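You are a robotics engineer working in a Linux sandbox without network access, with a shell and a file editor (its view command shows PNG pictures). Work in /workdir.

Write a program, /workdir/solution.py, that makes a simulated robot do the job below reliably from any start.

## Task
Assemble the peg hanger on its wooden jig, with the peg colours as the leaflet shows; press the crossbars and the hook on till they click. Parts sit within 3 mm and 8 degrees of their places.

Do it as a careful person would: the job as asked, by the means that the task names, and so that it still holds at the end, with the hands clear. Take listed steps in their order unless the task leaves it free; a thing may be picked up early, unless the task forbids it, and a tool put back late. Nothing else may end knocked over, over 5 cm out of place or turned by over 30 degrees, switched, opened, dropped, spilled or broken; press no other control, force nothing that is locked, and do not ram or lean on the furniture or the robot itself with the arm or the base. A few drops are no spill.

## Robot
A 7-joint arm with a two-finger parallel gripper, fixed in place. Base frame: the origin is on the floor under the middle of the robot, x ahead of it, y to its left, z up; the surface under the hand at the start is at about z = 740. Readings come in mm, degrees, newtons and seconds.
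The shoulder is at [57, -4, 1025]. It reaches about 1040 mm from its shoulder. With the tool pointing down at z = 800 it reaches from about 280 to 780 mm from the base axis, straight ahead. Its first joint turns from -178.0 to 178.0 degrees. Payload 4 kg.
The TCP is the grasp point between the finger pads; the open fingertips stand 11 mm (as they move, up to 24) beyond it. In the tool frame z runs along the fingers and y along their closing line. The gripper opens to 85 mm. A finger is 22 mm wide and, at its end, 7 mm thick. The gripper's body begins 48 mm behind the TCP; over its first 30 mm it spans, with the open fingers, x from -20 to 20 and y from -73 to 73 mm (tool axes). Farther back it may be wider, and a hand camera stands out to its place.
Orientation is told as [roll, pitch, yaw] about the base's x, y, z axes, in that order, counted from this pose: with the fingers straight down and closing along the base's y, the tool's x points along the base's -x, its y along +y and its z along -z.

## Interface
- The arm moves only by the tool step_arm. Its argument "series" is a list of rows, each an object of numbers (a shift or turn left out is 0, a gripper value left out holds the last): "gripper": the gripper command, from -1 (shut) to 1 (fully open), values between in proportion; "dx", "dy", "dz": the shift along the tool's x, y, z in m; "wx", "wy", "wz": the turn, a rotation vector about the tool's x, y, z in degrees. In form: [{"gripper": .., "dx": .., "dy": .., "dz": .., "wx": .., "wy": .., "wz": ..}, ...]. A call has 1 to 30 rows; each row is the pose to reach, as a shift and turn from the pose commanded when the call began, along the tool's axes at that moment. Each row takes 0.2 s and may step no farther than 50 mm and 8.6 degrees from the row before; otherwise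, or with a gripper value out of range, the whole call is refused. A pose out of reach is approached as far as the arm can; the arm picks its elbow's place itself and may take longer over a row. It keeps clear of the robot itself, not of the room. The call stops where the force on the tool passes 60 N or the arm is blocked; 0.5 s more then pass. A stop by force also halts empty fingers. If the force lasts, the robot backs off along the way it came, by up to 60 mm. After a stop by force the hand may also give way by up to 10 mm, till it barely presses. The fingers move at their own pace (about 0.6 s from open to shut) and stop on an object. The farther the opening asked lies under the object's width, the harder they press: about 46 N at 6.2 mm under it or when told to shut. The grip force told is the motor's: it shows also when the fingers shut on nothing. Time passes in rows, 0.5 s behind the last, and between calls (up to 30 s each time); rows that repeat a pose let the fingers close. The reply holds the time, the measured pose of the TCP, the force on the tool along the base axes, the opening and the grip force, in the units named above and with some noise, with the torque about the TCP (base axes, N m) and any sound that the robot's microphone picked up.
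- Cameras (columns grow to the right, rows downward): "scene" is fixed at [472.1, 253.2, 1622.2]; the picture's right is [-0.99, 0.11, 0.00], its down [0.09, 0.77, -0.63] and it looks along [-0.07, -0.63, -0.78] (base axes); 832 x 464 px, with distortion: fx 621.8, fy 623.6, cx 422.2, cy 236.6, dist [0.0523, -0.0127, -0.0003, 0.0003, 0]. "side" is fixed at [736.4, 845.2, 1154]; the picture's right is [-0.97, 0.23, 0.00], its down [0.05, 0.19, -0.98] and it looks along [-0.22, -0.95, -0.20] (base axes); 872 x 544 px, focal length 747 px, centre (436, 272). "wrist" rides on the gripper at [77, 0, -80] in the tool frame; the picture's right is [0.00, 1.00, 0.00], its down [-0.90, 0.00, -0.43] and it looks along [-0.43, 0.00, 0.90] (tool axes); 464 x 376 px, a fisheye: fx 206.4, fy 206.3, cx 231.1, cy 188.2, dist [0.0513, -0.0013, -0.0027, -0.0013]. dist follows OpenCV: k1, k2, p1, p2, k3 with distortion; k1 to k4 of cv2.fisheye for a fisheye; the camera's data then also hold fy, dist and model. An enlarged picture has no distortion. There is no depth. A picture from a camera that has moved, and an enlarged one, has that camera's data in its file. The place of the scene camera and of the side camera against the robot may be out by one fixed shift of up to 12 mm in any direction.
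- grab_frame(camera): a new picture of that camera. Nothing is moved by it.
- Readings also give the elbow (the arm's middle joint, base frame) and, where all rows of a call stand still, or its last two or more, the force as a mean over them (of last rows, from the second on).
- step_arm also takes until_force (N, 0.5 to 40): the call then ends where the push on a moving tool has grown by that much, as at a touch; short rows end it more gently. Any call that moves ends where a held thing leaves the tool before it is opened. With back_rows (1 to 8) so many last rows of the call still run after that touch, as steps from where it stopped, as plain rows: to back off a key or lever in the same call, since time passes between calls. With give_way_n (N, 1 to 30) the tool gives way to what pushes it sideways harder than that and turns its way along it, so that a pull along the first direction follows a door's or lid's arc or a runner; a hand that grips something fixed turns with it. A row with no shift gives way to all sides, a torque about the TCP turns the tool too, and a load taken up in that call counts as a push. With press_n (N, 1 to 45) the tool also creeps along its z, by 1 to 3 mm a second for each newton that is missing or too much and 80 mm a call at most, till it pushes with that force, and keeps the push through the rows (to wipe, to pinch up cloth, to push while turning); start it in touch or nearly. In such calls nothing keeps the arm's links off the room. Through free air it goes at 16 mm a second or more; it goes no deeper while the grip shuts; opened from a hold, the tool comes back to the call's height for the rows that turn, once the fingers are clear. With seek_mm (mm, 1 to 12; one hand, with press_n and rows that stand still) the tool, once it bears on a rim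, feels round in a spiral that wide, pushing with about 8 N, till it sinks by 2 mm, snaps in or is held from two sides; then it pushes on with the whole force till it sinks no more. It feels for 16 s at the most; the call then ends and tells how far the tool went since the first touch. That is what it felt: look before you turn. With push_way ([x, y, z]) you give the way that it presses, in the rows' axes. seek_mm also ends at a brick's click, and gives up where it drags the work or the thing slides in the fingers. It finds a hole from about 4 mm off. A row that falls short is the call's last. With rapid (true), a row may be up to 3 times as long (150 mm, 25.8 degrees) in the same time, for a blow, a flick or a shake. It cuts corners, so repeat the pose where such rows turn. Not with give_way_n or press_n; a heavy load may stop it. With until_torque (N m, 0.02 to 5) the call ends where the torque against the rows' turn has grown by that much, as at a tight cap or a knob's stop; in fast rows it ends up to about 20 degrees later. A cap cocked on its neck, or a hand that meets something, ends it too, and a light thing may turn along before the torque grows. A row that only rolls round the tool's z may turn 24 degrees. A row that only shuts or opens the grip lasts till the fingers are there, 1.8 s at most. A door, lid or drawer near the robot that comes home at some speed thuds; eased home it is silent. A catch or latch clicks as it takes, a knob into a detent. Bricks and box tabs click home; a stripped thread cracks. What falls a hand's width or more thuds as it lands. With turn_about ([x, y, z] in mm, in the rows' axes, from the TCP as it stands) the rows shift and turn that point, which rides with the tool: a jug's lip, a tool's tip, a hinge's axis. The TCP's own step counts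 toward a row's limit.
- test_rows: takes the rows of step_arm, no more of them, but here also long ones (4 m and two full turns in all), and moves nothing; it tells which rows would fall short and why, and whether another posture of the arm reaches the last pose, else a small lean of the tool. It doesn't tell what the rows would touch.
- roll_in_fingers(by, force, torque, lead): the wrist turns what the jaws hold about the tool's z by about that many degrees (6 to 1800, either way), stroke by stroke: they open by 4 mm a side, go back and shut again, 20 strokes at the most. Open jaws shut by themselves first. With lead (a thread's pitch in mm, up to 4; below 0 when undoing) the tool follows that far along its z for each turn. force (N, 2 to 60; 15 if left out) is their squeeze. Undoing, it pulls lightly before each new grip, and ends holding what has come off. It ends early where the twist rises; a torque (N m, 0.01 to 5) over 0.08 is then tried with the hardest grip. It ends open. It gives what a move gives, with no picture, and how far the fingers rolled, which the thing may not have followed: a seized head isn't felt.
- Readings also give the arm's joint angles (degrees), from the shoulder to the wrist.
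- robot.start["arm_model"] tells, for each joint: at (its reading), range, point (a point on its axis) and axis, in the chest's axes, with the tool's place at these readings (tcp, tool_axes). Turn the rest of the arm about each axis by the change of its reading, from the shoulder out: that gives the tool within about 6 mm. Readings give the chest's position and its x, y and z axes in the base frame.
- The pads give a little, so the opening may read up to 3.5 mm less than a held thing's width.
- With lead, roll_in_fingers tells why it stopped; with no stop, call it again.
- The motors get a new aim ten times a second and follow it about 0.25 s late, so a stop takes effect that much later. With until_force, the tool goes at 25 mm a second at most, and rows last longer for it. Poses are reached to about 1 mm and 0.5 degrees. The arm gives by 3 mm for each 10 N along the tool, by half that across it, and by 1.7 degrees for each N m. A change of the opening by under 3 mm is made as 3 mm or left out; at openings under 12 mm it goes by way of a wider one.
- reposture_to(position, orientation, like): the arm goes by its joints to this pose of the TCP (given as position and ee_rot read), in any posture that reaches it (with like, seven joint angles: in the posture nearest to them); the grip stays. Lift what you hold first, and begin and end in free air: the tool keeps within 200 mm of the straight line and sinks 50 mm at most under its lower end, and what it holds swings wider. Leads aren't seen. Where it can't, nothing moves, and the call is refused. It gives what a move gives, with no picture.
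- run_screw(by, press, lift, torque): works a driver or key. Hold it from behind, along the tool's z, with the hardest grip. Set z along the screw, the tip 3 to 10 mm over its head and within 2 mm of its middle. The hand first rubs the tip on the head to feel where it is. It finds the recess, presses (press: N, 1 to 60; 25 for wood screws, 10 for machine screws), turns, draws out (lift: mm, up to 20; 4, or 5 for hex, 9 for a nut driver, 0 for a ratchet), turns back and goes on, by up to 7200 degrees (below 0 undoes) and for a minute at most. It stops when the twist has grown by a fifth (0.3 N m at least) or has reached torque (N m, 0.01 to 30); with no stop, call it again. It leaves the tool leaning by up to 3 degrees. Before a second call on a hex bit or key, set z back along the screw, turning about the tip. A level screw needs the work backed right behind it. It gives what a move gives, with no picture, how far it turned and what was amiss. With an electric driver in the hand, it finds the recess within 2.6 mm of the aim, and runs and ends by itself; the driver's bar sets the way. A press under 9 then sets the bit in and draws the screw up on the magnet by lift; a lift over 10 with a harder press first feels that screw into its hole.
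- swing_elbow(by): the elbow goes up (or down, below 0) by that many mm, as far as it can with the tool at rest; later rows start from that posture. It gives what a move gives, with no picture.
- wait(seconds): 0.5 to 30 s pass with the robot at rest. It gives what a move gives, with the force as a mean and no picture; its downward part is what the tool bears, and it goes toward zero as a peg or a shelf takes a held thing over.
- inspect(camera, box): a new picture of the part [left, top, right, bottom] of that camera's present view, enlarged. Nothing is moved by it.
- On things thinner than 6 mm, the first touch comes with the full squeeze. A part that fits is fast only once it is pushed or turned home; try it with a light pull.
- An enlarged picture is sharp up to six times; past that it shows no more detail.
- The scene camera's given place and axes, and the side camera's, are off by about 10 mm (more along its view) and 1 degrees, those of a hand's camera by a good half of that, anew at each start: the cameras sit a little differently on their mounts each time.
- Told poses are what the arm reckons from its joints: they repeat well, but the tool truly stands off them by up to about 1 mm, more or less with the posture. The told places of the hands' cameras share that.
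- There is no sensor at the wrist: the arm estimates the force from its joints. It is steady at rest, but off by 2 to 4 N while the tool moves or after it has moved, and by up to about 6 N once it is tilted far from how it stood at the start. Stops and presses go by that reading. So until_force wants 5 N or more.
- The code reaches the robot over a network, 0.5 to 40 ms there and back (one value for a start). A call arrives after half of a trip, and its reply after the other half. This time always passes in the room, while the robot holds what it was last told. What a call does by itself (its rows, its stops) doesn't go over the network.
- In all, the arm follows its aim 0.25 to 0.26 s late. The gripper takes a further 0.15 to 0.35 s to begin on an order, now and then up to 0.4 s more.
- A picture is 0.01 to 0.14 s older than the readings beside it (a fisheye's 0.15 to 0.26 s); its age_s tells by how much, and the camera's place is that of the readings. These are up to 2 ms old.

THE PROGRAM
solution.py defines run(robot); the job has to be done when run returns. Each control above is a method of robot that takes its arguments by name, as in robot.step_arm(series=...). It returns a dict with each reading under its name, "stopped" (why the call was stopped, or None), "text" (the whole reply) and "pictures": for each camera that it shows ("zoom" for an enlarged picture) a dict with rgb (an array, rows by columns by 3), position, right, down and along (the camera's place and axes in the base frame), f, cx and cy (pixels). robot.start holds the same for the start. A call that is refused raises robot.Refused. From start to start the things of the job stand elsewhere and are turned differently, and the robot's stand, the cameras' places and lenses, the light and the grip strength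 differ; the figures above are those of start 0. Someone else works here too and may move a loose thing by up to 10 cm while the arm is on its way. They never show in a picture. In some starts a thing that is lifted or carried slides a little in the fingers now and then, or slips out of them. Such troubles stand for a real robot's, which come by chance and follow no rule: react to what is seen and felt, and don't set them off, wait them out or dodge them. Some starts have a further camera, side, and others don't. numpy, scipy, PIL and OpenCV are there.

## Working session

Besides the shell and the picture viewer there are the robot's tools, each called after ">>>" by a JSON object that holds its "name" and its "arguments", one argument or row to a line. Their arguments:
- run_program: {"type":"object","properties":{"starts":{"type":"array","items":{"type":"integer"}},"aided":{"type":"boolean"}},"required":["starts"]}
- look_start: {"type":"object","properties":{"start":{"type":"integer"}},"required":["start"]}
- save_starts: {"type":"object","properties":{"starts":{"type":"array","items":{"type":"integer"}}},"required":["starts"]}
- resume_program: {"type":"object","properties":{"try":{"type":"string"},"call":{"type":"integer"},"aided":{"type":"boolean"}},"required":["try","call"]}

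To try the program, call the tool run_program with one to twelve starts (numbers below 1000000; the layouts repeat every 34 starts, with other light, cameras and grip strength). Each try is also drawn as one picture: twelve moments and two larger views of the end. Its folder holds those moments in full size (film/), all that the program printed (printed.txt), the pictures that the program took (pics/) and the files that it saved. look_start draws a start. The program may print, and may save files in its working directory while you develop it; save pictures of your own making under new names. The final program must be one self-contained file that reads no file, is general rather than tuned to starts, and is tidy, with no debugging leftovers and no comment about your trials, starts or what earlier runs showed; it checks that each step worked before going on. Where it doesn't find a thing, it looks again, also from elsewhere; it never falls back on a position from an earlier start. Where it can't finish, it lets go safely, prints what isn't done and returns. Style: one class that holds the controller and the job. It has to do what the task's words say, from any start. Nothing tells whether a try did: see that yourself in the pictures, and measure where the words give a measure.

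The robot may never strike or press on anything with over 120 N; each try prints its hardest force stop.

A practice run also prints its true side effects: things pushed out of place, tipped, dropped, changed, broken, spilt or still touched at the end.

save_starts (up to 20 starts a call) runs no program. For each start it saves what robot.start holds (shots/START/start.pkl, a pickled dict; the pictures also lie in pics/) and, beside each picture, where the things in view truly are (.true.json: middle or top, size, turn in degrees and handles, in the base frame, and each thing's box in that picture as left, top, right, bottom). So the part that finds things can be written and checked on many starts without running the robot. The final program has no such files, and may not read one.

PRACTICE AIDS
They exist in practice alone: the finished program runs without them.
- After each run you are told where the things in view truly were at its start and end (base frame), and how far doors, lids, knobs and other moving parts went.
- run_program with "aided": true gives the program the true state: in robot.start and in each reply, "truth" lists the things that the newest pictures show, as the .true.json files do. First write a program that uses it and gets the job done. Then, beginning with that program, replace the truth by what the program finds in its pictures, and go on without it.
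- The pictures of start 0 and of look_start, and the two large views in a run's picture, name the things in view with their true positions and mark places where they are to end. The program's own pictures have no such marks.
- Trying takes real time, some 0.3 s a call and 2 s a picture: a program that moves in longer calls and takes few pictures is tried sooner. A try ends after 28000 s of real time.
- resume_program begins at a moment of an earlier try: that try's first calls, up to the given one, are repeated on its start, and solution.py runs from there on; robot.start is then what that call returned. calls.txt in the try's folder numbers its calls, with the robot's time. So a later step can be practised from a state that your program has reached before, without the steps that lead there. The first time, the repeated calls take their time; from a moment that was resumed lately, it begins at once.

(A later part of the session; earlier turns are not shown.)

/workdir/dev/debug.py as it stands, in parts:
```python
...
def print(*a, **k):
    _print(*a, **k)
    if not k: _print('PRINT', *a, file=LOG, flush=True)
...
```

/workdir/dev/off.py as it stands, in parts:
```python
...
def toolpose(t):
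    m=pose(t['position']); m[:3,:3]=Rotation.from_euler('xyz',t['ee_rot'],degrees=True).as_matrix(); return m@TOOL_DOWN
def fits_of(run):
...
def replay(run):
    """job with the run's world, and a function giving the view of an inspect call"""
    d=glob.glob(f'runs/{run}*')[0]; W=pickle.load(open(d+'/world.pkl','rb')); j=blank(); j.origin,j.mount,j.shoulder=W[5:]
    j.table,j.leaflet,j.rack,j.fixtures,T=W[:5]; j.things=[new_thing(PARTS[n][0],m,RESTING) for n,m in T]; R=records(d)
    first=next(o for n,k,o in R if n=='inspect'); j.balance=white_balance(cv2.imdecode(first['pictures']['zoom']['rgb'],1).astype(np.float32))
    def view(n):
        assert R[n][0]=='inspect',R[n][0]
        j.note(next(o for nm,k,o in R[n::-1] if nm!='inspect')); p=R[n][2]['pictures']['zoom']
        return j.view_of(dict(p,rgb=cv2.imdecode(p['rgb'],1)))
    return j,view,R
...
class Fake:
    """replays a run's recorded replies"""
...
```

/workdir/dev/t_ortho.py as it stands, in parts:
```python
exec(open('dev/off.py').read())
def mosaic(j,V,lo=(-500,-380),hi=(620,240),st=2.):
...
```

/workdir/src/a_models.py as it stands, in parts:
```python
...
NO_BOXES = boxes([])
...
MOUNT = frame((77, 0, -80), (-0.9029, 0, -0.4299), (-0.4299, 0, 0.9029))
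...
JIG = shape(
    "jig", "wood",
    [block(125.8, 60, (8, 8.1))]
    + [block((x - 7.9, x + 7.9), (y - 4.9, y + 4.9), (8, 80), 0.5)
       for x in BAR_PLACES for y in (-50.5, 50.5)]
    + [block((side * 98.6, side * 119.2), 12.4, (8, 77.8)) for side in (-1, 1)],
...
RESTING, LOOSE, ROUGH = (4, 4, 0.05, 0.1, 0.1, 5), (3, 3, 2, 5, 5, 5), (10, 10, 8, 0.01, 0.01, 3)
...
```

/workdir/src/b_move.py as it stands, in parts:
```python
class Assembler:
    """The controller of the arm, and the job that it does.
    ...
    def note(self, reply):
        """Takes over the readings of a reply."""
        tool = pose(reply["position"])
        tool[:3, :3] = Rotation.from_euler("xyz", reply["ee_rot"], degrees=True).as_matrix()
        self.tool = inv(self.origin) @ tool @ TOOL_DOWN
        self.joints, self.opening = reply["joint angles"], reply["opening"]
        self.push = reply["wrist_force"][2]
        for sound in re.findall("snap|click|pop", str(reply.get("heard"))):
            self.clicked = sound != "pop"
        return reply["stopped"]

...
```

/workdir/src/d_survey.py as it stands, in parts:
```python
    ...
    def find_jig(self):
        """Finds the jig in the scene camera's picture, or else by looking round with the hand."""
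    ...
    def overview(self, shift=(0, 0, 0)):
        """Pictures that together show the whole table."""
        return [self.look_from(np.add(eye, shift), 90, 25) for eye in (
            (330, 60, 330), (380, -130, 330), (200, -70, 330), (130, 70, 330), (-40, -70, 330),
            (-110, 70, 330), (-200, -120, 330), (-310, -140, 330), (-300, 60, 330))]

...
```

```bash
cd /workdir && cat > /tmp/cal3.py <<'E'
exec(open('dev/off.py').read())
d=glob.glob('runs/'+sys.argv[1]+'*')[0]
class J(Assembler):
    def fit(s,kind,guess,views,*a,**k):
        if not hasattr(s,'cal'): s.cal=views; s.o0=s.origin.copy()
        return Assembler.fit(s,kind,guess,views,*a,**k)
j=J(Fake(d)); j.find_jig()
m=inv(j.o0)@j.origin
for v in j.cal: v.tool=inv(m)@v.tool
ov=j.overview(); V=j.cal+[ov[k] for k in (2,3,4,5,6)]
def rep(m):
    o=j.origin@m; dm=inv(MOUNT)@j.mount
    return f"yaw {np.degrees(np.arctan2(o[1,0],o[0,0])):.2f} t{dm[:3,3].round(1)} r{Rotation.from_matrix(dm[:3,:3]).as_rotvec(degrees=True).round(2)}"
m0=j.mount
for k in range(len(V)):
    j.mount=m0
    m,s=Assembler.fit(j,JIG,np.eye(4),V[:k]+V[k+1:],ROUGH,NO_BOXES,8,calibrate=True)
    mm,ss=Assembler.fit(j,JIG,m,[V[k]],RESTING,NO_BOXES,5); dm=inv(m)@mm
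    print(k,rep(m),round(s,2),'left-out view:',dm[:3,3].round(2),np.degrees(dm[1,0]).round(2),round(ss,2))
for n,(name,kw,o) in enumerate(j.robot.R[:34]):
    print(n,name,{k:np.round(o[k],1).tolist() for k in ('clock','position','ee_rot','joint angles') if k in o}, [p.get('age_s') for p in o.get('pictures',{}).values()] if name=='inspect' else '')
E
python /tmp/cal3.py 059_start423
```

```text
0 yaw 45.10 t[-1.9  1.5 -5.2] r[ 0.05  0.09 -0.41] 0.83 left-out view: [-0.44  0.19 -0.01] 0.07 0.98
1 yaw 45.07 t[-2.2  1.6 -5.3] r[ 0.04  0.08 -0.35] 0.85 left-out view: [-0.16 -1.12  0.02] -0.03 0.92
2 yaw 45.07 t[-1.2  1.7 -5.7] r[ 0.15 -0.11 -0.4 ] 0.84 left-out view: [-0.93  1.23 -0.  ] 0.02 0.9
3 yaw 45.08 t[-1.4  1.8 -5.3] r[ 0.1  -0.02 -0.37] 0.79 left-out view: [-0.53 -0.01  0.01] -0.01 0.94
4 yaw 45.05 t[-1.   1.6 -5. ] r[ 0.03 -0.09 -0.35] 0.83 left-out view: [-0.57 -1.43  0.02] -0.08 0.96
5 yaw 45.06 t[-2.   1.1 -4.9] r[ 0.04  0.05 -0.38] 0.83 left-out view: [ 0.43  1.24 -0.01] 0.05 0.97
6 yaw 45.17 t[-1.3  1.8 -5.3] r[ 0.1  -0.04 -0.47] 0.84 left-out view: [ 0.02 -0.64  0.  ] -0.01 0.88
7 yaw 45.34 t[-1.3  1.8 -5.1] r[ 0.14 -0.06 -0.65] 0.86 left-out view: [ 0.33 -1.07  0.  ] 0.04 0.98
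8 yaw 45.05 t[-1.5  1.7 -5.2] r[ 0.11 -0.04 -0.31] 0.78 left-out view: [ 0.51 -0.26 -0.  ] -0.11 0.9
9 yaw 45.24 t[-1.4  1.7 -5.5] r[ 0.07 -0.04 -0.57] 0.89 left-out view: [ 1.01  1.15 -0.  ] 0.05 0.92
10 yaw 45.08 t[-1.3  1.7 -5.2] r[ 0.08 -0.05 -0.38] 0.83 left-out view: [ 1.14  0.22 -0.  ] -0.07 0.83
0 start {'clock': 0.0, 'position': [459.5, -33.4, 1079.6], 'ee_rot': [-0.3, -0.1, -0.2], 'joint angles': [122.8, -43.2, 79.0, 87.9, 43.2, 99.1, 140.4]} 
1 reposture_to {'clock': 8.5, 'position': [356.6, -259.1, 1069.6], 'ee_rot': [0.2, -0.1, 135.1], 'joint angles': [-48.9, 12.1, -9.7, 88.6, 2.2, 79.6, -5.9]} 
2 step_arm {'clock': 10.2, 'position': [409.2, -312.4, 1023.3], 'ee_rot': [-0.1, 14.9, 134.8], 'joint angles': [-48.4, 13.5, -8.8, 97.6, 4.0, 54.3, -6.9]} 
3 inspect {} [0.182]
4 step_arm {'clock': 12.1, 'position': [451.4, -350.2, 953.2], 'ee_rot': [-0.1, 15.1, 134.9], 'joint angles': [-46.6, 24.5, -7.3, 95.5, 5.8, 45.2, -8.3]} 
5 inspect {} [0.189]
6 step_arm {'clock': 16.9, 'position': [497.1, -365.9, 875.5], 'ee_rot': [-0.1, 24.9, 45.0], 'joint angles': [-14.8, 50.2, 26.0, 69.5, 5.0, 68.6, -103.9]} 
7 inspect {} [0.203]
8 step_arm {'clock': 19.2, 'position': [480.0, -383.2, 903.3], 'ee_rot': [0.0, -11.8, 45.1], 'joint angles': [-45.0, 42.2, 7.3, 72.4, -18.1, 67.8, -77.2]} 
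9 inspect {} [0.196]
10 step_arm {'clock': 23.4, 'position': [462.8, -362.0, 895.3], 'ee_rot': [-0.1, -0.1, 134.8], 'joint angles': [-47.6, 39.5, -9.7, 78.8, 6.9, 62.4, -8.3]} 
11 inspect {} [0.2]
12 step_arm {'clock': 27.6, 'position': [484.2, -379.1, 902.8], 'ee_rot': [0.1, -11.6, -135.0], 'joint angles': [-47.7, 45.6, -24.2, 69.9, 29.7, 72.8, 64.5]} 
13 inspect {} [0.201]
14 step_arm {'clock': 30.0, 'position': [467.2, -395.6, 875.0], 'ee_rot': [0.0, 24.9, -134.9], 'joint angles': [-77.3, 54.5, -42.7, 71.5, 9.6, 64.8, 89.5]} 
15 inspect {} [0.205]
16 step_arm {'clock': 35.8, 'position': [660.3, -89.3, 965.3], 'ee_rot': [0.3, 25.1, 136.4], 'joint angles': [4.2, 31.9, 6.5, 83.8, 18.6, 47.3, -53.4]} 
17 inspect {} [0.186]
18 step_arm {'clock': 38.1, 'position': [832.4, -184.8, 964.7], 'ee_rot': [-0.1, 25.0, 136.1], 'joint angles': [-7.4, 61.7, 3.6, 24.5, 11.3, 73.5, -36.6]} 
19 inspect {} [0.179]
20 step_arm {'clock': 40.4, 'position': [664.7, -273.6, 964.8], 'ee_rot': [-0.2, 24.9, 136.2], 'joint angles': [-18.6, 36.5, 2.5, 75.4, 11.3, 45.6, -29.8]} 
21 inspect {} [0.203]
22 step_arm {'clock': 42.4, 'position': [514.9, -227.1, 964.5], 'ee_rot': [-0.2, 24.9, 136.3], 'joint angles': [-17.4, 17.6, 4.8, 107.3, 14.0, 32.6, -32.3]} 
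23 inspect {} [0.183]
24 step_arm {'clock': 44.8, 'position': [499.0, -447.2, 965.2], 'ee_rot': [-0.1, 24.8, 136.3], 'joint angles': [-49.0, 31.0, -4.5, 85.5, 2.2, 38.7, 0.6]} 
25 inspect {} [0.197]
26 step_arm {'clock': 46.7, 'position': [349.4, -400.6, 964.7], 'ee_rot': [0.2, 25.2, 136.4], 'joint angles': [-66.0, 15.9, -9.9, 110.6, -5.6, 29.3, 17.7]} 
27 inspect {} [0.177]
28 step_arm {'clock': 49.1, 'position': [424.5, -596.9, 964.9], 'ee_rot': [0.2, 25.1, 136.3], 'joint angles': [-66.1, 41.2, -8.2, 67.3, -2.2, 47.7, 18.5]} 
29 inspect {} [0.201]
30 step_arm {'clock': 50.9, 'position': [362.8, -690.6, 965.6], 'ee_rot': [0.0, 25.1, 136.3], 'joint angles': [-74.5, 50.9, -9.5, 48.0, -4.0, 58.9, 27.7]} 
31 inspect {} [0.181]
32 step_arm {'clock': 53.1, 'position': [225.7, -545.0, 965.2], 'ee_rot': [-0.1, 25.1, 136.4], 'joint angles': [-92.3, 27.6, -16.2, 92.9, -10.7, 40.3, 42.5]} 
33 inspect {} [0.205]
```

```bash
cd /workdir && cat src/f_handle.py
```

```text
    # ------------------------------------------------------------------------------ handling

    def measure(self, thing, spread, reach=5.0, view=None, guess=None):
        """The thing's pose as seen from where the hand is now."""
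        guess = thing.pose if guess is None else guess
        view = view or self.look(apply(guess, thing.kind.points))
        screens = np.vstack([self.obstacles(thing), moved(self.tool, self.body(self.opening))])
        m, support = self.fit(thing.kind, guess, [view], spread, screens, reach)
        if support < 0.4:
            raise Trouble(f"the {thing.kind.name} is not where it should be")
        return m

    def check_hold(self):
        name = self.held.kind.name
        if self.opening < 1.8:
            self.held = None
            raise Trouble(f"the {name} is not in the fingers")
        if not -5.5 < self.opening - self.held_width < 3:
            raise Trouble(f"the {name} is askew in the fingers")

    def measure_grip(self, spread=IN_FINGERS, also=np.zeros((0, 3))):
        """Looks how the held thing sits in the fingers now; the view also takes in other points."""
        self.check_hold()
        kind, expected = self.held.kind, self.tool @ self.grip
        shown = kind.solids[0] if kind is HOOK else kind
        view = self.look(np.vstack([apply(expected, shown.points), also]), 12)
        view.opening -= 2
        axes = frame(self.tool[:3, 3], self.tool[:3, 1], -Z)
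        m, support = self.fit(kind, expected, [view], spread, NO_BOXES, 4, axes)
        if kind is HOOK:  # Too little of it shows to tell which way it may have slid.
            support = 1.4 * support * (distance(m, expected) < 2.5)
        elif support < 0.6:
            pads = apply(self.tool, Z * 20)
            slides = [pose(shift) @ spun(pads, axes[:3, 1] * turn) @ expected
                      for shift in (0 * Z, -8 * Z, 10 * axes[:3, 0], -10 * axes[:3, 0])
                      for turn in (0, -8, 8, -18, 18, -32, 32)]
            fits = [self.fit(kind, slid, [view], SLID, NO_BOXES, 6, axes) for slid in slides]
            best = max(fits, key=lambda result: result[1] - 0.015 * norm(
                apply(result[0] @ inv(expected), pads) - pads))
            if best[1] > support + 0.2:
                m, support = best
        if support < 0.35:
            raise Trouble(f"the {kind.name} cannot be made out in the fingers")
        self.grip = inv(self.tool) @ m
        return view

    def pick(self, thing, plan):
        """Grips and lifts a thing; where the fingers come near its floor, they feel for it."""
        kind, site = thing.kind, plan.site
        self.travel(backed(gripping(kind, thing.pose, plan), HOVER), plan.opening)
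        thing.pose = self.measure(thing, thing.spread)
        tool = gripping(kind, thing.pose, plan)
        self.failed_grips.append((thing.pose, tool))
        floors = np.vstack([self.obstacles(thing), TABLE])
        doubt = 1.2 if thing.spread is RESTING else 6
        touches = gap(moved(backed(tool, -doubt), finger_boxes(site.width + 1)), floors, 1) < 0
        self.settle(backed(tool, HOVER - 10), 1.2)
        met = self.feel((backed(tool, 10), 5), (backed(tool, -(doubt + 3) * touches), 2))
        short = (inv(self.tool) @ tool)[2, 3]
        if short > 2.5:
            raise Trouble(f"the fingers met something near the {kind.name}")
        if met or touches:
            lift = short + 0.5 + tip_reach(site.width) - tip_reach(plan.opening)
            self.settle(backed(tool, lift * met), 1.0)
        self.set_fingers(0)
        if not max(site.width - 5.5, 3) < self.opening < site.width + 3:
            self.set_fingers(max(plan.opening, self.opening + RELEASE))
            raise Trouble(f"the fingers have missed the {kind.name}")
        self.held, self.held_width = thing, self.opening
        self.grip = held_by(self.tool, thing.pose, site)
        self.move(self.line(self.aim, raised(self.aim, 40), 10))
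        self.check_hold()
        self.failed_grips.pop()

    def let_go(self):
        """Opens the fingers a little and backs away from the held thing."""
        self.held.pose, self.held = self.tool @ self.grip, None
        self.set_fingers(max(self.opening, self.held_width) + RELEASE)
        near, far = backed(self.tool, 12), backed(self.tool, HOVER)
        self.move(self.line(self.aim, near, 6) + self.line(near, far, 20))

    def touch_down(self, target):
        """Takes the held thing to a place and lowers it till it rests on the table."""
        overhang = -lowest(moved(target, self.held.kind.boxes))
        tool = target @ inv(self.grip)
        self.travel(raised(tool, 40 + overhang))
        self.check_hold()
        self.feel((raised(tool, 5), 4), (raised(tool, -4), 1.5))
        self.drive(self.line(self.aim, raised(self.tool, -0.3), 20) * 2)

    def set_down(self, target):
        thing = self.held
        self.touch_down(target)
        self.let_go()
        thing.pose, thing.spread = rested(thing.kind, thing.pose, 0), RESTING

    def press(self, most):
        """Pushes down harder and harder till a click is heard or that force is reached."""
        for _ in range(14):
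            if self.clicked or self.push - self.idle_push > most:
                break
            if self.drive([raised(self.aim, -1.5)] + [raised(self.aim, -3)] * 2):
                break
        self.drive(self.line(self.aim, raised(self.tool, -1.5), 8))

    def press_home(self, kind, seat):
        """Pushes a thing down into its seat with the fingertips, hard if it has to click."""
        tools = [backed(frame(apply(seat, Z * kind.shoulder), way, -Z), tip_reach(kind.straddle))
                 for way in (Y, -Y)]
        tool = min(tools, key=lambda m: abs(self.posture(m).roll))
        self.travel(backed(tool, HOVER), kind.straddle)
        self.settle(backed(tool, HOVER - 5), 1.2)
        self.feel((backed(tool, 15 + kind.drop), 5), (backed(tool, -3 if kind.clicks else 1), 2))
        self.press(48 if kind.clicks else 0)
        self.move(self.line(self.aim, backed(tool, HOVER), 20))

    def gauge(self, seat):
        """Touches the crossbar with the held peg, over a post, to learn how low its tip hangs.

        Gives a view of the tip and of the crossbar's end.
        """
        side = np.sign(seat[1, 3])
        spot = raised(pose(Y * (side * POST - seat[1, 3])) @ seat, PEG_SHANK)
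        self.travel(raised(spot, 16) @ inv(self.grip))
        self.measure_grip()
        self.settle(raised(spot, 9) @ inv(self.grip))
        if not self.feel((raised(spot, -12) @ inv(self.grip), 1.5)):
            raise Trouble("the peg does not touch the crossbar")
        peg = self.tool @ self.grip
        ray = peg[:3, 3] - (self.tool @ self.mount)[:3, 3]
        self.grip = inv(self.tool) @ pose(ray * (spot[2, 3] - peg[2, 3]) / ray[2]) @ peg
        self.move(self.line(self.aim, raised(spot, 5) @ inv(self.grip), 8))
        return self.measure_grip(GAUGED, [spot[:3, 3] + Y * side * (BAR_REACH - POST)])

    def aim_at(self, step, seat):
        """Measures the held thing and what it is to go on; gives how far that has shifted."""
        base, view = step.on.thing, None
        if step.kind.drop:
            view = self.gauge(seat)
        else:
            self.travel(raised(seat, step.kind.entry + 16) @ inv(self.grip))
            self.measure_grip()
        return self.measure(base, IN_JIG, 3, view) @ inv(base.pose)

    def lies_level(self, bar, m):
        view = self.look(apply(m, bar.kind.points))
        screens = np.vstack([self.obstacles(bar), moved(self.tool, self.body(self.opening))])
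        m, support = self.fit(bar.kind, m, [view], (0.4, 0.4, 1, 3, 0.1, 0.3), screens, 3)
        return support > 0.4 and slant(m[:3, 2]) < 1.6

    def seek(self):
        """Feels round on a rim for the opening; tells whether the held thing has sunk in."""
        rim = self.tool[2, 3]
        self.drive([self.aim] * 2, press_n=9, seek_mm=3)
        return self.tool[2, 3] < rim - 2

    def insert(self, step, seat):
        """Brings the held thing into its seat, aiming anew each time that it meets a rim.

        A push on the rim of an outer hole would tip the hanger over long before it is felt,
        so there the crossbar is looked at as soon as the peg's tip is in.
        """
        kind, base = step.kind, step.on.thing

        def tool(height):
            return raised(target, height) @ inv(self.grip)

        def enters():
            if abs(seat[1, 3]) > POST:
                return all(not self.feel((tool(kind.entry - depth), 1.2))
                           and self.lies_level(base, shift @ base.pose) for depth in (1.4, 3.6))
            return not self.feel((tool(kind.entry - 4), 1.2)) or (kind.clicks and self.seek())

        for miss in ((0, 0), (0, 0), (1, 0), (-1, 0), (0, 1), (0, -1)):
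            shift = self.aim_at(step, seat)
            target = pose((*miss, 0)) @ shift @ seat
            self.settle(tool(kind.entry + 4), 1.0)
            self.clicked = False
            if enters():
                target[:2, 3] = (self.tool @ self.grip)[:2, 3] if kind.clicks else target[:2, 3]
                height = min(kind.drop + 5, (self.tool @ self.grip)[2, 3] - target[2, 3])
                self.feel((tool(height), 3), (tool(kind.drop or -2.5), 1.5))
                if self.clicked or (self.tool @ self.grip)[2, 3] - target[2, 3] < kind.drop + 4.5:
                    return target
            self.move(self.line(self.aim, tool(kind.entry + 16), 3))
        raise Trouble(f"the {kind.name} does not go into its seat")

    def shove(self, thing, start, end, place):
        """Makes a stroke against a thing, comes back the same way and finds the thing again."""
        self.travel(backed(start, REACH_IN), None if self.held else 0)
        self.settle(backed(start, REACH_IN - 10), 1.2)
        if not self.feel((start, 4)):
            self.feel((end, 3))
            self.move(self.line(self.aim, start, 8))
        self.move(self.line(self.aim, backed(start, REACH_IN), 10))
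        self.forget(thing)
        self.search(thing.kind, self.close_ups(place))
        if self.missing(thing.kind):
            raise Trouble(f"the {thing.kind.name} is out of sight")
        return self.things[-1]

    def take_rake(self):
        """Takes a standing peg by its head, to reach with it where the fingers cannot."""
        options = [(grip, thing) for thing in self.things
                   if thing.kind.drop and not thing.seated and slant(thing.pose[:3, 2]) < 3
                   for grip in self.grips(thing, thing.pose, SQUARE)
                   if grip.tilt == 0 and grip.site.depth == 6.5]
        if options:
            grip, thing = min(options, key=lambda option: option[0].cost)
            self.pick(thing, grip)

    def can_grip(self, thing):
        return any(self.grips(thing, thing.pose, twists) for twists in (SQUARE, TWISTED))

    def shove_free(self, thing):
        """Shoves a thing till it can be gripped; gives it as it is found then."""
        for _ in range(8):
            if self.can_grip(thing):
                break
            if self.held:
                self.measure_grip()
            stroke = self.best_stroke(thing)
            if stroke:
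                thing = self.shove(thing, *stroke)
            elif self.held:
                break
            else:
                self.take_rake()
        if self.held:
            self.put_away()
        return thing

    def put_away(self):
        """Lays the held thing down in a free place, without relying on how it is held."""
        thing, obstacles = self.held, self.obstacles()

        def cost(option):
            tool = option[0] @ inv(self.grip)
            return (min(self.strain(tool, self.opening + RELEASE, obstacles, NO_BOXES), 200)
                    + 4 * slant(tool[:3, 2], -Z) + 1000 * (not self.reaches(tool)) + option[1])

        options = [option for rest in thing.kind.rests for option in self.stopovers(thing, rest)]
        if not options:
            raise Trouble(f"there is no room for the {thing.kind.name}")
        self.held_width = self.opening
        self.set_down(min(options, key=cost)[0])

    # ------------------------------------------------------------------------------ the job

    @staticmethod
    def steps_for(colours):
        """The leaflet's steps: the kind of part, its seat and the step that it builds on."""
        jig = SimpleNamespace(thing=new_thing(JIG, np.eye(4), RESTING))
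        spine = new_step(SPINE, pose(Z * CRADLE_FLOOR), jig)
        level = CRADLE_FLOOR + SPINE_HEIGHT
        bars = {x: new_step(CROSSBAR, pose((x, 0, level), Z * 90), spine) for x in BAR_PLACES}
        pegs = [new_step(kind, pose((x, y, level + BAR_HEIGHT - PEG_SHANK)), bars[x])
                for (x, y), kind in sorted(colours.items(), key=lambda item: (
                    list(PEGS).index(item[1].colour), item[0][1]))]
        return [spine, *bars.values(), *pegs, new_step(HOOK, pose(Z * (level + BAR_HEIGHT)), spine)]

    @staticmethod
    def seats(step):
        return [(raised(step.seat, step.kind.drop) @ turn, 0) for turn in step.kind.likes]

    def move_aside(self, thing, seats=None):
        """Puts a thing in a free place, if possible one from which it can go on to its seat."""
        thing = self.shove_free(thing)
        grips = self.grips(thing, thing.pose, SQUARE)
        if not grips or grips[0].cost > 30:
            grips = cheapest_first(grips + self.grips(thing, thing.pose, TWISTED))
        rests, roll = thing.kind.rests, 90 * round(np.arctan2(*thing.pose[2, 1:3]) / (np.pi / 2))
        if roll and not thing.kind.small:  # Let go on an edge, it tips onto the next face.
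            rests, seats = [pose(Z * 8, X * (roll - 52 * np.sign(roll)))], None
        for goals in (seats, None):
            plan = self.detour(thing, grips, goals, rests)
            if plan:
                self.pick(thing, plan)
                return self.set_down(plan.target)
        raise Trouble(f"there is no way to take the {thing.kind.name}")

    def turn_over(self, bar):
        """Lays a crossbar on the table, takes it by one end and turns it over like a page.

        The hand swings it past upright; the rest of the way it stands on its foot and pivots in
        the fingers.
        """
        def lowered(turn, degrees):
            return (turn.target @ spun(X * BAR_REACH, Y * degrees)
                    @ spun(turn.site.at, Y * -1.8 * degrees) @ inv(turn.hold))

        flat, obstacles, ways = self.stopovers(bar, np.eye(4)), self.obstacles(bar), []
        leaning = [(m @ PAST_UPRIGHT, handicap) for m, handicap in flat]
        for plan in self.plans(bar, self.grips(bar, bar.pose, SQUARE), flat):
            ends = [grip for grip in self.grips(bar, plan.target, SQUARE)
                    if grip.site.at[0] < -POST]
            for turn in self.plans(bar, ends, leaning):
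                strain = self.strain(lowered(turn, 60), turn.opening, obstacles, NO_BOXES)
                ways += [(plan.cost + turn.cost + strain, plan, turn)] * bool(strain < np.inf)
        if not ways:
            raise Trouble("there is no room to turn the crossbar over")
        _, plan, turn = min(ways, key=lambda way: way[0])
        self.pick(bar, plan)
        self.set_down(plan.target)
        self.pick(bar, turn)
        self.touch_down(turn.target)
        self.feel(*[(lowered(turn, degrees), 4) for degrees in range(5, 61, 5)])
        self.let_go()

    def fetch(self, step):
        """Picks up a part, by way of the table if it lies the wrong way; gives its seat."""
        kind, seats = step.kind, self.seats(step)
        for _ in range(4):
            loose = [thing for thing in self.things if thing.kind is kind and not thing.seated]
            if not loose:
                raise Trouble(f"no {kind.name} is to be found")
            ways = [(plan, thing) for thing in loose
                    for plan in self.direct(thing, thing.pose, seats)]
            if ways:
                plan, thing = min(ways, key=lambda way: way[0].cost + 2 * room_to_hanger(way[1]))
                self.pick(thing, plan)
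                return raised(plan.target, -kind.drop)
            self.move_aside(loose[0], seats)
        raise Trouble(f"the {kind.name} cannot be turned the right way")

    def height_over(self, thing, place):
        return self.measure(thing, SEATED, guess=place)[2, 3] - place[2, 3]

    def do(self, step):
        """Carries out a step and makes sure, by its click or by a look, that its part is home."""
        kind, seat = step.kind, self.fetch(step)
        thing, place, seen_home = self.held, self.insert(step, seat), False
        try:
            if not kind.drop:
                self.press(kind.push * (norm(self.grip[:2, 3]) < 30))
            if kind is HOOK and not self.clicked:
                raise Trouble("the hook does not click")
            self.let_go()
            if not self.clicked:
                seen_home = self.height_over(thing, place) < 3 and not kind.clicks
                if not seen_home and (kind.clicks or kind.drop):
                    self.press_home(kind, place)
                    seen_home = not kind.clicks and self.height_over(thing, place) < 4.5
        finally:
            if self.clicked or seen_home:
                thing.pose, thing.seated, step.thing = seat, True, thing
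        if not step.thing and kind is CROSSBAR and self.height_over(thing, place) < 2:
            self.turn_over(thing)
            raise Trouble("the crossbar does not click with this face up")
        if not step.thing:
            raise Trouble(f"the {kind.name} is not home")

    def check_pin(self, step):
        """Looks from the side for the spine's pin; a spine on its back is taken out again."""
        foot, tip = apply(step.seat, [Z * SPINE_HEIGHT, Z * 26])
        view = self.look_from(tip + (0, -115, 140), 90, -10, [foot, tip])
        self.screen([view], NO_BOXES)
        shows = self.evidence([view], SPINE.colour, space(foot - 4 * X, tip + 4 * X, (1, 1, 16)))
        if shows[1].max() < shows[0].max() - 0.5:
            spine, step.thing = step.thing, None
            spine.seated, spine.pose = False, step.seat @ spun(Z * SPINE_HEIGHT / 2, X * 180)
            self.move_aside(spine)
            raise Trouble("the spine was on its back")

    def join(self, spine):
        """Lets the seated parts count as one thing, the hanger."""
        riders = [thing for thing in self.things if thing.seated and thing is not spine]
        self.hanger = new_thing(hanger_shape(spine, riders), spine.pose, RESTING)
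        self.things = [thing for thing in self.things if not thing.seated] + [self.hanger]

    def put_back(self, step):
        """Finds the hanger and sets it into the jig, the way round that its pegs' colours ask."""
        def colours_fit(m):
            return sum(self.evidence(views, peg.kind.colour, SimpleNamespace(
                origin=m @ inv(step.seat) @ raised(peg.pose, 60), step=(1, 1, 4), size=(1, 1, 14)
            )).max() for peg in kind.riders if peg.kind.drop)

        kind, views = self.hanger.kind, self.overview()
        self.forget(self.hanger)
        self.search(kind, views)
        if self.missing(kind):
            self.things.append(self.hanger)
            raise Trouble("the hanger is not to be seen")
        self.hanger = self.things[-1]
        self.hanger.pose = max((self.hanger.pose @ turn for turn in SPINE.likes), key=colours_fit)
        self.do(new_step(kind, step.seat, step.on))
        self.forget(self.hanger)
        self.things, self.hanger = self.things + [step.thing, *kind.riders], None

    def review(self):
        """Looks at the hanger from several sides, sets it right and notes which pegs are home."""
        def in_place(thing, least_support, most_error):
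            m, support = self.fit(thing.kind, thing.pose, views, LOOSE, self.obstacles(thing), 3)
            errors = (apply(m, thing.kind.on) - apply(thing.pose, thing.kind.on)) * (1, 1, 0.6)
            return support > least_support and norm(errors, axis=1).mean() < most_error

        spine, joined = self.steps[0].thing, self.steps[1].thing
        if not spine:
            return
        for _ in range(3):
            if self.hanger:
                self.put_back(self.steps[0])
            views = [self.look_from(*stance, corners(HANGER)[0]) for stance in (
                ((-70, 30, 345), 0, 15), ((0, 20, 345), 90, 20), ((70, 30, 345), 180, 15))]
            if not joined or in_place(spine, 0.3, 2.5):
                break
            self.join(spine)
        else:
            raise Trouble("the hanger is out of the jig")
        for step in self.steps:
            if step.thing and (step.kind.drop or not joined) and not in_place(step.thing, 0.2, 5):
                print(f"a {step.kind.name} is out of its seat")
                step.thing.seated, step.thing = False, None
            elif step.kind.drop and step.on.thing and not step.thing:
                peg = new_thing(step.kind, step.seat, RESTING)
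                if in_place(peg, 0.5, 3):
                    peg.seated, step.thing = True, peg
                    self.things.append(peg)

    def free_hand(self):
        """Gets the hand out of touch, and empty."""
        self.move(self.line(self.aim, self.drawn_in(raised(self.tool, 60)), 10))
        if self.held and self.opening > 1.8:
            self.put_away()
        self.held = None

    def clear_jig(self, step):
        """Moves a step's parts away from the jig; the hanger is lifted off one that it covers."""
        spine, first_bar = self.steps[:2]
        for thing in list(self.things):
            if thing.kind is step.kind and not thing.seated and room_to_hanger(thing) < 25:
                deep = step.tries % 2 == (self.floor_under(middle_of(thing)) > 7)
                if first_bar.thing and deep and not (self.hanger or self.can_grip(thing)):
                    self.join(spine.thing)
                    self.move_aside(self.hanger, [(spine.seat, 0)])
                self.move_aside(thing, self.seats(step))
        if self.hanger:
            self.review()
            self.survey()

    def work(self):
        """Does what is still to do; a peg that gives trouble is left till last."""
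        spine, hook = self.steps[0], self.steps[-1]
        if not spine.thing and hook.tries < 3:
            hook.tries += 1
            self.clear_jig(hook)
        for step in sorted(self.steps, key=lambda s: s.kind.drop > 0 and s.tries > TRIES - 4):
            if step.thing or (step.kind.drop and step.tries >= TRIES):
                continue
            if step.tries >= TRIES:
                return
            step.tries += 1
            if step.kind.small:
                self.clear_jig(step)
            self.do(step)
            if step is spine and step.tries > 1:
                self.check_pin(step)

    def assemble(self):
        """Does the job, taking stock anew after each setback; tells whether all is in place."""
        for setbacks in range(SETBACKS):
            try:
                if setbacks:
                    self.free_hand()
                if self.steps:
                    self.review()
                    self.survey()
                else:
                    self.find_jig()
                    self.survey()
                    self.steps = self.steps_for(self.read_leaflet())
                self.work()
                self.review()
            except (Trouble, self.robot.Refused) as trouble:
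                print(trouble)
                if self.steps or setbacks < 2:
                    continue
                return False
            left = [step for step in self.steps if not step.thing]
            given_up = [step.tries >= TRIES for step in left]
            if all(given_up) or (given_up[0] and not left[0].kind.drop):
                return not left
        return False

    def run(self):
        """Does the job; if that fails, it says what is left and lets go safely."""
        try:
            if self.assemble():
                print("The hanger is assembled.")
                return
        except Exception as error:
            print("an unforeseen error:", repr(error))
        left = [step.kind.name for step in self.steps if not step.thing]
        print("Not done:", ", ".join(left) or "the hanger as a whole")
        try:
            self.free_hand()
        except (Trouble, self.robot.Refused) as trouble:
            print(trouble)
            self.set_fingers(self.opening + RELEASE)
```

```bash
cd /workdir && grep -n -A14 "PICK hook" runs/059_start420/log.txt | cut -c1-220 | head -60; sed -n '388,396p;418,426p' runs/059_start420/calls.txt | cut -c1-250; grep -h "found hook" runs/059*/log.txt | awk '!s[$3 $4 $5]++' | head -30; ls runs/059_start420/*.pkl
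```

```text
541:#388 PICK hook [-247.1 -50.1 15.5][-86.3 -46.9 43] site [0 0 10] w 16 side 1 tilt 0 0 10 cost 29 -> [216.1 71.9 9.5][-72.9 72.9 -66.8]
542-#390  step36 g23 [-247 -31.9 104.2] psi -33 lean 10 err [0.1 -0 -0.1] 0.1 F [3 0 0] op 23.1  
543-#391  fit201 hook v1 sup 0.87 [-246.9 -49.9 15.5][-86.3 -46.9 43] d [0.2 0.2 0] [-0 -0 -0]
544-#392  step3  [-248 -33.1 94.5] psi -33 lean 10 err [-0.1 -0 0] 0.1 F [3 0 0] op 23.1  
545-#393  step17 uf [-253.4 -40.9 43.6] psi -33 lean 10 err [0.2 1 8.2] 0.1 F [3 1 0] op 23.7 stopped in row 16: the force on the tool chan ["stopped in row 16: the force on the tool changed by as much as was asked; the 
546-PRINT the fingers met something near the hook
547-#394  step9  [-253.4 -41.1 102.9] psi -33 lean 10 err [0 -0.3 -0.7] 0.1 F [2 -2 -1] op 23.1  
548-#394 REVIEW
549-#395  step11 g85 [-16.7 30.5 247.8] psi -0 lean 15 err [-0.4 0.5 0] 0.2 F [2 1 -1] op 85.3  
550-#397  step20 g85 [0.2 64.8 243.6] psi 90 lean 20 err [0.2 -0.2 0.1] 0.2 F [2 -3 2] op 85.3  
551-#399  step20 g85 [16.7 30.4 247.4] psi 180 lean 15 err [0.3 0.4 -0.4] 0.2 F [2 -1 0] op 85.3  
552-#400  fit202 spine v3 sup 0.99 [0.1 -0.2 69.2][1 0.1 -0] d [0.1 -0.4 -0.8] [1 0.1 -0]
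553-#400  fit203 red peg v3 sup 0.85 [75.1 -68.5 31.4][0.2 0 -0.4] d [0.1 -0.6 0.4] [0.2 0 -0.4]
554-#400  fit204 red peg v3 sup 0.81 [75.1 -33.6 31.2][0 0.1 -1] d [0.2 -0.6 0.2] [0 0.1 -1]
555-#400  fit205 red peg v3 sup 0.89 [75.3 32.7 31.7][0.2 0.2 1.1] d [0.4 -0.4 0.7] [0.2 0.2 1.1]
--
615:#418 PICK hook [-247 -49.8 15.5][-86.3 -46.9 42.9] site [0 0 10] w 16 side -1 tilt 0 0 -10 cost 29 -> [283.1 54.2 9.5][-85.3 -49.3 45.1]
616-#419  step15 g23 [-247.2 -31.5 105] psi 147 lean 10 err [-0.2 0.1 0.7] 0.2 F [3 0 1] op 23.1  
617-#420  fit254 hook v1 sup 0.95 [-247.4 -50 15.4][-86.1 -46.9 43] d [-0.5 -0.3 0] [0.1 0.1 0.1]
618-#421  step3  [-248.6 -33.3 94.5] psi 147 lean 10 err [-0.1 -0 0.1] 0.2 F [4 0 -2] op 23.1  
619-#422  step18 uf [-253.4 -40.7 43.5] psi 147 lean 10 err [0.7 1.3 8.1] 0.2 F [1 1 0] op 23.1 stopped in row 15: the force on the tool chan ["stopped in row 15: the force on the tool changed by as much as was asked; th
620-PRINT the fingers met something near the hook
621-#423  step9  [-253.3 -41.2 102.9] psi 147 lean 10 err [0.1 -0.5 -0.6] 0.1 F [4 1 -2] op 23.1  
622-#423 REVIEW
623-#425  step27 g85 [-15.7 29.1 247.9] psi -0 lean 15 err [0.6 -0.9 0.1] 0.3 F [3 1 -1] op 85.3  
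624-#427  step20 g85 [0.7 64.3 243.4] psi 90 lean 20 err [0.7 -0.7 -0.1] 0.4 F [1 0 1] op 85.3  
625-#429  step20 g85 [16.2 29.5 247.3] psi 180 lean 15 err [-0.1 -0.5 -0.5] 0.2 F [0 0 -2] op 85.3  
626-#430  fit255 spine v3 sup 0.99 [-0 -0.5 69.5][0.3 -0.1 0] d [-0 -0.6 -0.5] [0.3 -0.1 0]
627-#430  fit256 red peg v3 sup 0.81 [74.9 -68.5 31.7][0.1 0 -0.5] d [-0.1 -0.6 0.7] [0.1 0 -0.5]
628-#430  fit257 red peg v3 sup 0.80 [75.3 -34 31.7][-0.3 -0.2 -1] d [0.2 -0.8 0.7] [-0.3 -0.2 -1]
629-#430  fit258 red peg v3 sup 0.85 [75.6 32.3 31.9][-0.1 -0.2 2] d [0.4 -0.6 0.9] [-0.1 -0.2 2]
388 647.7 s inspect
389 683.1 s step_arm
390 686.0 s step_arm
391 686.0 s inspect
392 687.2 s step_arm
393 690.9 s step_arm
394 693.2 s step_arm
395 696.0 s step_arm
396 696.0 s inspect
418 728.2 s inspect
419 761.7 s step_arm
420 761.7 s inspect
421 763.0 s step_arm
422 766.5 s step_arm
423 768.8 s step_arm
424 774.2 s step_arm
425 775.3 s step_arm
426 775.3 s inspect
#33   found hook [-377.2 -164.9 9.5][-32.5 114.5 -105]
#120   found hook [-377.4 -164.9 9.5][-32.5 114.6 -105]
#417   found hook [328.7 89.9 9.5][-81.8 -57.2 52.4]
#33   found hook [-402.8 15.4 9.5][-38.3 110.3 -101]
#113   found hook [-402.8 15.3 9.5][-38.3 110.3 -101]
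#437   found hook [-395.4 18.3 9.5][-32.6 114.5 -104.9]
#470   found hook [-408.2 10.9 9.5][-56.8 93.4 -85.6]
#502   found hook [-415.7 -1.2 9.5][-80.4 60.1 -55.1]
#545   found hook [226.8 77.6 9.5][-60.1 89.9 -82.4]
#39   found hook [-340.8 -1.5 9.9][-40.4 103.8 -103.1]
#427   found hook [231.9 21.5 9.5][-8.4 128.9 -118.1]
#33   found hook [-364.1 6.6 9.5][-95 0.4 -0.4]
#98   found hook [-364.2 6.5 9.5][-95 0.5 -0.5]
#33   found hook [-246.9 -50.1 15.5][-86.2 -47 43]
#145   found hook [-247.1 -50.1 15.5][-86.3 -46.9 43]
#418   found hook [-247 -49.8 15.5][-86.3 -46.9 42.9]
#448   found hook [-247 -49.9 15.5][-86.3 -46.8 42.9]
#523   found hook [-247.2 -50.1 15.5][-86.3 -46.8 42.9]
#548   found hook [-247.3 -50 15.5][-86.3 -46.8 42.9]
#573   found hook [-247 -50 15.5][-86.3 -46.8 42.9]
#33   found hook [-70.3 80.4 9.5][-85.9 -47.8 43.8]
#441   found hook [262.4 44.8 9.5][78.4 -63.9 -58.5]
#35   found hook [9.1 -81 9.5][-71.2 75.6 -69.2]
#487   found hook [-86.3 94.5 9.5][-90.9 -32.4 29.7]
#33   found hook [-335.1 -57.4 9.5][-92.2 -26.6 24.4]
#193   found hook [-335 -57.5 9.5][-92.2 -26.6 24.4]
#39   found hook [-33.9 101.8 8.2][-7.7 -118.6 130.4]
#33   found hook [-243.9 -104.4 9.5][-64.1 -85.1 78]
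#33   found hook [-61.6 82.6 9.5][-83.5 53.6 -49.1]
runs/059_start420/fits.pkl
runs/059_start420/rec.pkl
runs/059_start420/snap121.pkl
runs/059_start420/snap145.pkl
runs/059_start420/snap166.pkl
runs/059_start420/snap184.pkl
runs/059_start420/snap202.pkl
runs/059_start420/snap226.pkl
runs/059_start420/snap248.pkl
runs/059_start420/snap266.pkl
runs/059_start420/snap285.pkl
runs/059_start420/snap307.pkl
runs/059_start420/snap328.pkl
runs/059_start420/snap347.pkl
runs/059_start420/snap35.pkl
runs/059_start420/snap365.pkl
runs/059_start420/snap388.pkl
runs/059_start420/snap394.pkl
runs/059_start420/snap418.pkl
runs/059_start420/snap423.pkl
runs/059_start420/snap448.pkl
runs/059_start420/snap449.pkl
runs/059_start420/snap473.pkl
runs/059_start420/snap474.pkl
runs/059_start420/snap498.pkl
runs/059_start420/snap499.pkl
runs/059_start420/snap523.pkl
runs/059_start420/snap524.pkl
runs/059_start420/snap53.pkl
runs/059_start420/snap548.pkl
runs/059_start420/snap549.pkl
runs/059_start420/snap573.pkl
runs/059_start420/snap574.pkl
runs/059_start420/snap598.pkl
runs/059_start420/snap599.pkl
runs/059_start420/snap623.pkl
runs/059_start420/snap74.pkl
runs/059_start420/snap95.pkl
runs/059_start420/world.pkl
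```

```bash
cd /workdir && cat src/e_plan.py; grep -n -i "hook" src/a_models.py
```

```text
    # ------------------------------------------------------------------------------ planning

    def strain(self, tool, opening, obstacles, own):
        """What speaks against bringing the hand to a pose; infinite where it cannot be done."""
        way = [tool, backed(tool, HOVER), raised(tool, 45)]
        if slant(tool[:3, 2], -Z) > 61 or not all(self.reaches(m) for m in way):
            return np.inf
        fingers = finger_boxes(opening)
        hand = np.vstack([fingers, grown(HAND_BOXES, 4)])
        if lowest(moved(tool, hand)) < 0.2 or gap(moved(tool, fingers), own, 1) < 0.5:
            return np.inf
        rooms = []
        for m in way + [backed(tool, d) for d in (4, 15, 35)] + [raised(tool, 20)]:
            rooms.append(gap(moved(m, hand), obstacles, 5))
            if rooms[-1] < 0.2:
                return np.inf
        arm, to_wall = self.posture(tool), backed(tool, HAND_LENGTH)[0, 3] - self.table[0, 0]
        elbow_toward_wall = arm.twist * max(0, 240 - to_wall)
        return (5 * (5 - min(rooms[1:])) + 0.3 * max(0, arm.span - 695) + 0.01 * elbow_toward_wall
                + 0.2 * max(0, abs(arm.roll) - 125) + 0.5 * max(0, 40 - arm.bend))

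    def grips(self, thing, m, twists):
        """The grips that can be had on the thing at m, the best first."""
        kind, obstacles, grips = thing.kind, self.obstacles(thing), []
        own = moved(m, kind.boxes)
        roof = obstacles[corners(obstacles)[..., 2].min(1) > corners(own)[..., 2].max()]
        misses = [tool for place, tool in self.failed_grips if distance(place, m) < 6]
        if any(gap(moved(pose(Z * height), own), roof) < 1 for height in range(8, 100, 8)) \
                or (len(misses) > 1 and kind.small and apply(m, kind.middle)[2] < 20):
            return []
        for site, side, tilt, (skew, lean) in itertools.product(kind.sites, (1, -1), TILTS, twists):
            slope = abs(m[2, :3] @ site.across)
            if slope > (0.35 if twists is SQUARE else 0.72) or abs(tilt) > site.most_tilt \
                    or (abs(lean) > 4 and site.width not in range(12, 17)) \
                    or (skew and not kind.small):
                continue
            grip = SimpleNamespace(site=site, side=side, tilt=tilt, skew=skew, lean=lean)
            grip.opening = min(85, site.opening + 0.4 * abs(skew) - 3 * (twists is TWISTED))
            tool = gripping(kind, m, grip)
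            grip.cost = (site.cost + 0.5 * abs(tilt) + abs(skew) + 2 * abs(lean) + 50 * slope
                         + self.strain(tool, grip.opening, obstacles, own))
            if grip.cost < np.inf:
                grip.cost += 20 * sum(distance(tool, miss) + norm(turn_of(inv(tool) @ miss)) < 20
                                      for miss in misses)
                grip.hold = held_by(tool, m, site)
                grips.append(grip)
        return cheapest_first(grips)

    def plans(self, thing, grips, targets):
        """For each target that can be had, the best of the grips to take the thing there."""
        obstacles = self.obstacles(thing)
        plans = []
        for target, handicap in targets:
            best = SimpleNamespace(cost=np.inf)
            for grip in grips:
                if grip.cost + handicap >= best.cost:
                    break
                cost = grip.cost + handicap + self.strain(
                    target @ inv(grip.hold), grip.site.width + RELEASE, obstacles, NO_BOXES)
                if cost < best.cost:
                    best = SimpleNamespace(**{**vars(grip), "cost": cost, "target": target})
            plans += [best] * bool(best.cost < np.inf)
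        return cheapest_first(plans)

    def stopovers(self, thing, rest):
        """Poses in free places of the table, each with a handicap for the lack of room."""
        kind = thing.kind
        obstacles = np.vstack([self.obstacles(thing), grown(HANGER, 10)])
        low, high = self.table[0] + 40, self.table[1] - 40
        spots = []
        for x, y in itertools.product(*(np.arange(b, a, -20) for a, b in zip(low, high))):
            room = gap(boxes([block(1, 1, (0, 150))], pose((x, y, 0))), obstacles, 110)
            span = self.posture(pose((x, y, 60)) @ TOOL_DOWN).span
            risk = (110 - room) + max(0, span - 580) + 2 * max(0, y - high[1] + 60)
            spots.append((0.2 * risk, x, y))
        chosen, targets = [], []
        for handicap, x, y in sorted(spots):
            if len(targets) > 36 or any(np.hypot(x - a, y - b) < 70 for a, b in chosen):
                continue
            for yaw in range(0, 360, 30):
                m = pose((x, y, 0), Z * yaw) @ rest @ pose(-kind.middle)
                m = raised(m, rest[2, 3] - apply(m, kind.points)[:, 2].min())
                points = apply(m, kind.points)[:, :2]
                if (points > low - 30).all() and (points < high + 30).all() \
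                        and gap(moved(m, kind.boxes), obstacles) > 14:
                    targets.append((m, handicap))
                    chosen.append((x, y))
        return targets

    def direct(self, thing, m, seats):
        """The ways to take the thing from m straight to a seat, without tipping it far."""
        return [plan for plan in self.plans(thing, self.grips(thing, m, SQUARE), seats)
                if slant(plan.target[:3, 2], m[:3, 2]) < (60 if thing.kind.riders else 30)]

    def detour(self, thing, grips, seats, rests):
        """A move to a free place from which the thing can go on to a seat, if any are given."""
        for number, rest in enumerate(rests):
            for plan in self.plans(thing, grips, self.stopovers(thing, rest))[:8]:
                if not seats or self.direct(thing, plan.target, seats):
                    return plan
                onward = self.grips(thing, plan.target, SQUARE)
                if number and self.detour(thing, onward, seats, rests[:1]):
                    return plan
        return None

    def strokes(self, thing):
        """Level strokes that would shove the thing toward open table, the best first.

        Each is the first and the last place of the tip, and where the thing is likely to end.
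        """
        own, obstacles = moved(thing.pose, thing.kind.boxes), self.obstacles(thing)
        middle, floor = middle_of(thing), self.floor_under(middle_of(thing))
        area = space((*middle[:2] - 250, floor + 3), (*middle[:2] + 250, floor + 3), (2, 2, 2))
        heights = corners(obstacles)[..., 2]
        walls = obstacles[(heights.max(1) > floor + 2) & (heights.min(1) < floor + 16)]
        walls = walls[[gap(moved(pose(Z * -3), own), box[None]) > -2 for box in walls]]
        table = boxes([block(*np.transpose(self.table + [[20], [-20]]), 1)])
        room = distance_transform_edt(plan_view(table, area) > plan_view(obstacles, area))
        way_out = distance_transform_edt(room < 14)

        points = np.argwhere(plan_view(own, area))[::3] @ (1j, 1)
        hits = self.random.choice(points, STROKES)
        ways = np.exp(1j * np.radians(15 * self.random.integers(24, size=STROKES)))
        starts = hits - ways * self.random.uniform(5, 14, STROKES)
        ends = hits + ways * self.random.uniform(1, 6, STROKES) ** 2
        shifts, turns = shoved(points, plan_view(walls, area), starts, ends, 3 if self.held else 5)
        places = points.mean() + shifts
        merits = (looked_up(way_out, points.mean()) - looked_up(way_out, places)
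                  + 0.2 * abs(shifts) + 0.03 * np.minimum(abs(turns), 60))
        cells = np.column_stack([starts, ends, places])
        strokes = apply(area.origin, 2 * np.dstack([cells.real, cells.imag, 0 * cells.real]))
        return [strokes[k] for k in np.argsort(-merits) if merits[k] > 1.5]

    def best_stroke(self, thing):
        """The tool's poses for the best stroke that the held peg or the shut fingers can make."""
        tip = self.grip[:3, 3] if self.held else Z * tip_reach(0)
        body = grown(self.body(self.opening if self.held else 0), 1.5)
        fixed, everything = self.obstacles(thing), self.obstacles()

        def free(poses, obstacles):
            return all(gap(moved(m, body), obstacles, 1) > 0 and self.reaches(m) for m in poses)

        turns = [pose(turn=Z * yaw) @ TOOL_DOWN @ pose(turn=lean * axis) @ pose(-tip)
                 for lean in (0, 12, -12, 24, -24, 36, -36, 46, -46)
                 for axis in (X, Y)[:1 + (0 < abs(lean) < 30)] for yaw in (90, 0, 180)]
        turns = [m for m in turns if lowest(moved(m, body)) > -8]
        for first, last, place in self.strokes(thing):
            for turn in turns:
                start, end = pose(first) @ turn, pose(last) @ turn
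                if free([end], fixed) and free([start], everything) \
                        and free(self.line(start, end, 5), fixed) \
                        and free(self.line(start, backed(start, REACH_IN), 10), everything):
                    return start, end, place
        return None
399:HOOK = shape(
400:    "hook", "teal",
415:         in [(CROSSBAR, 3), (SPINE, 1), (HOOK, 1)] + [(peg, 4) for peg in PEGS.values()]}
```

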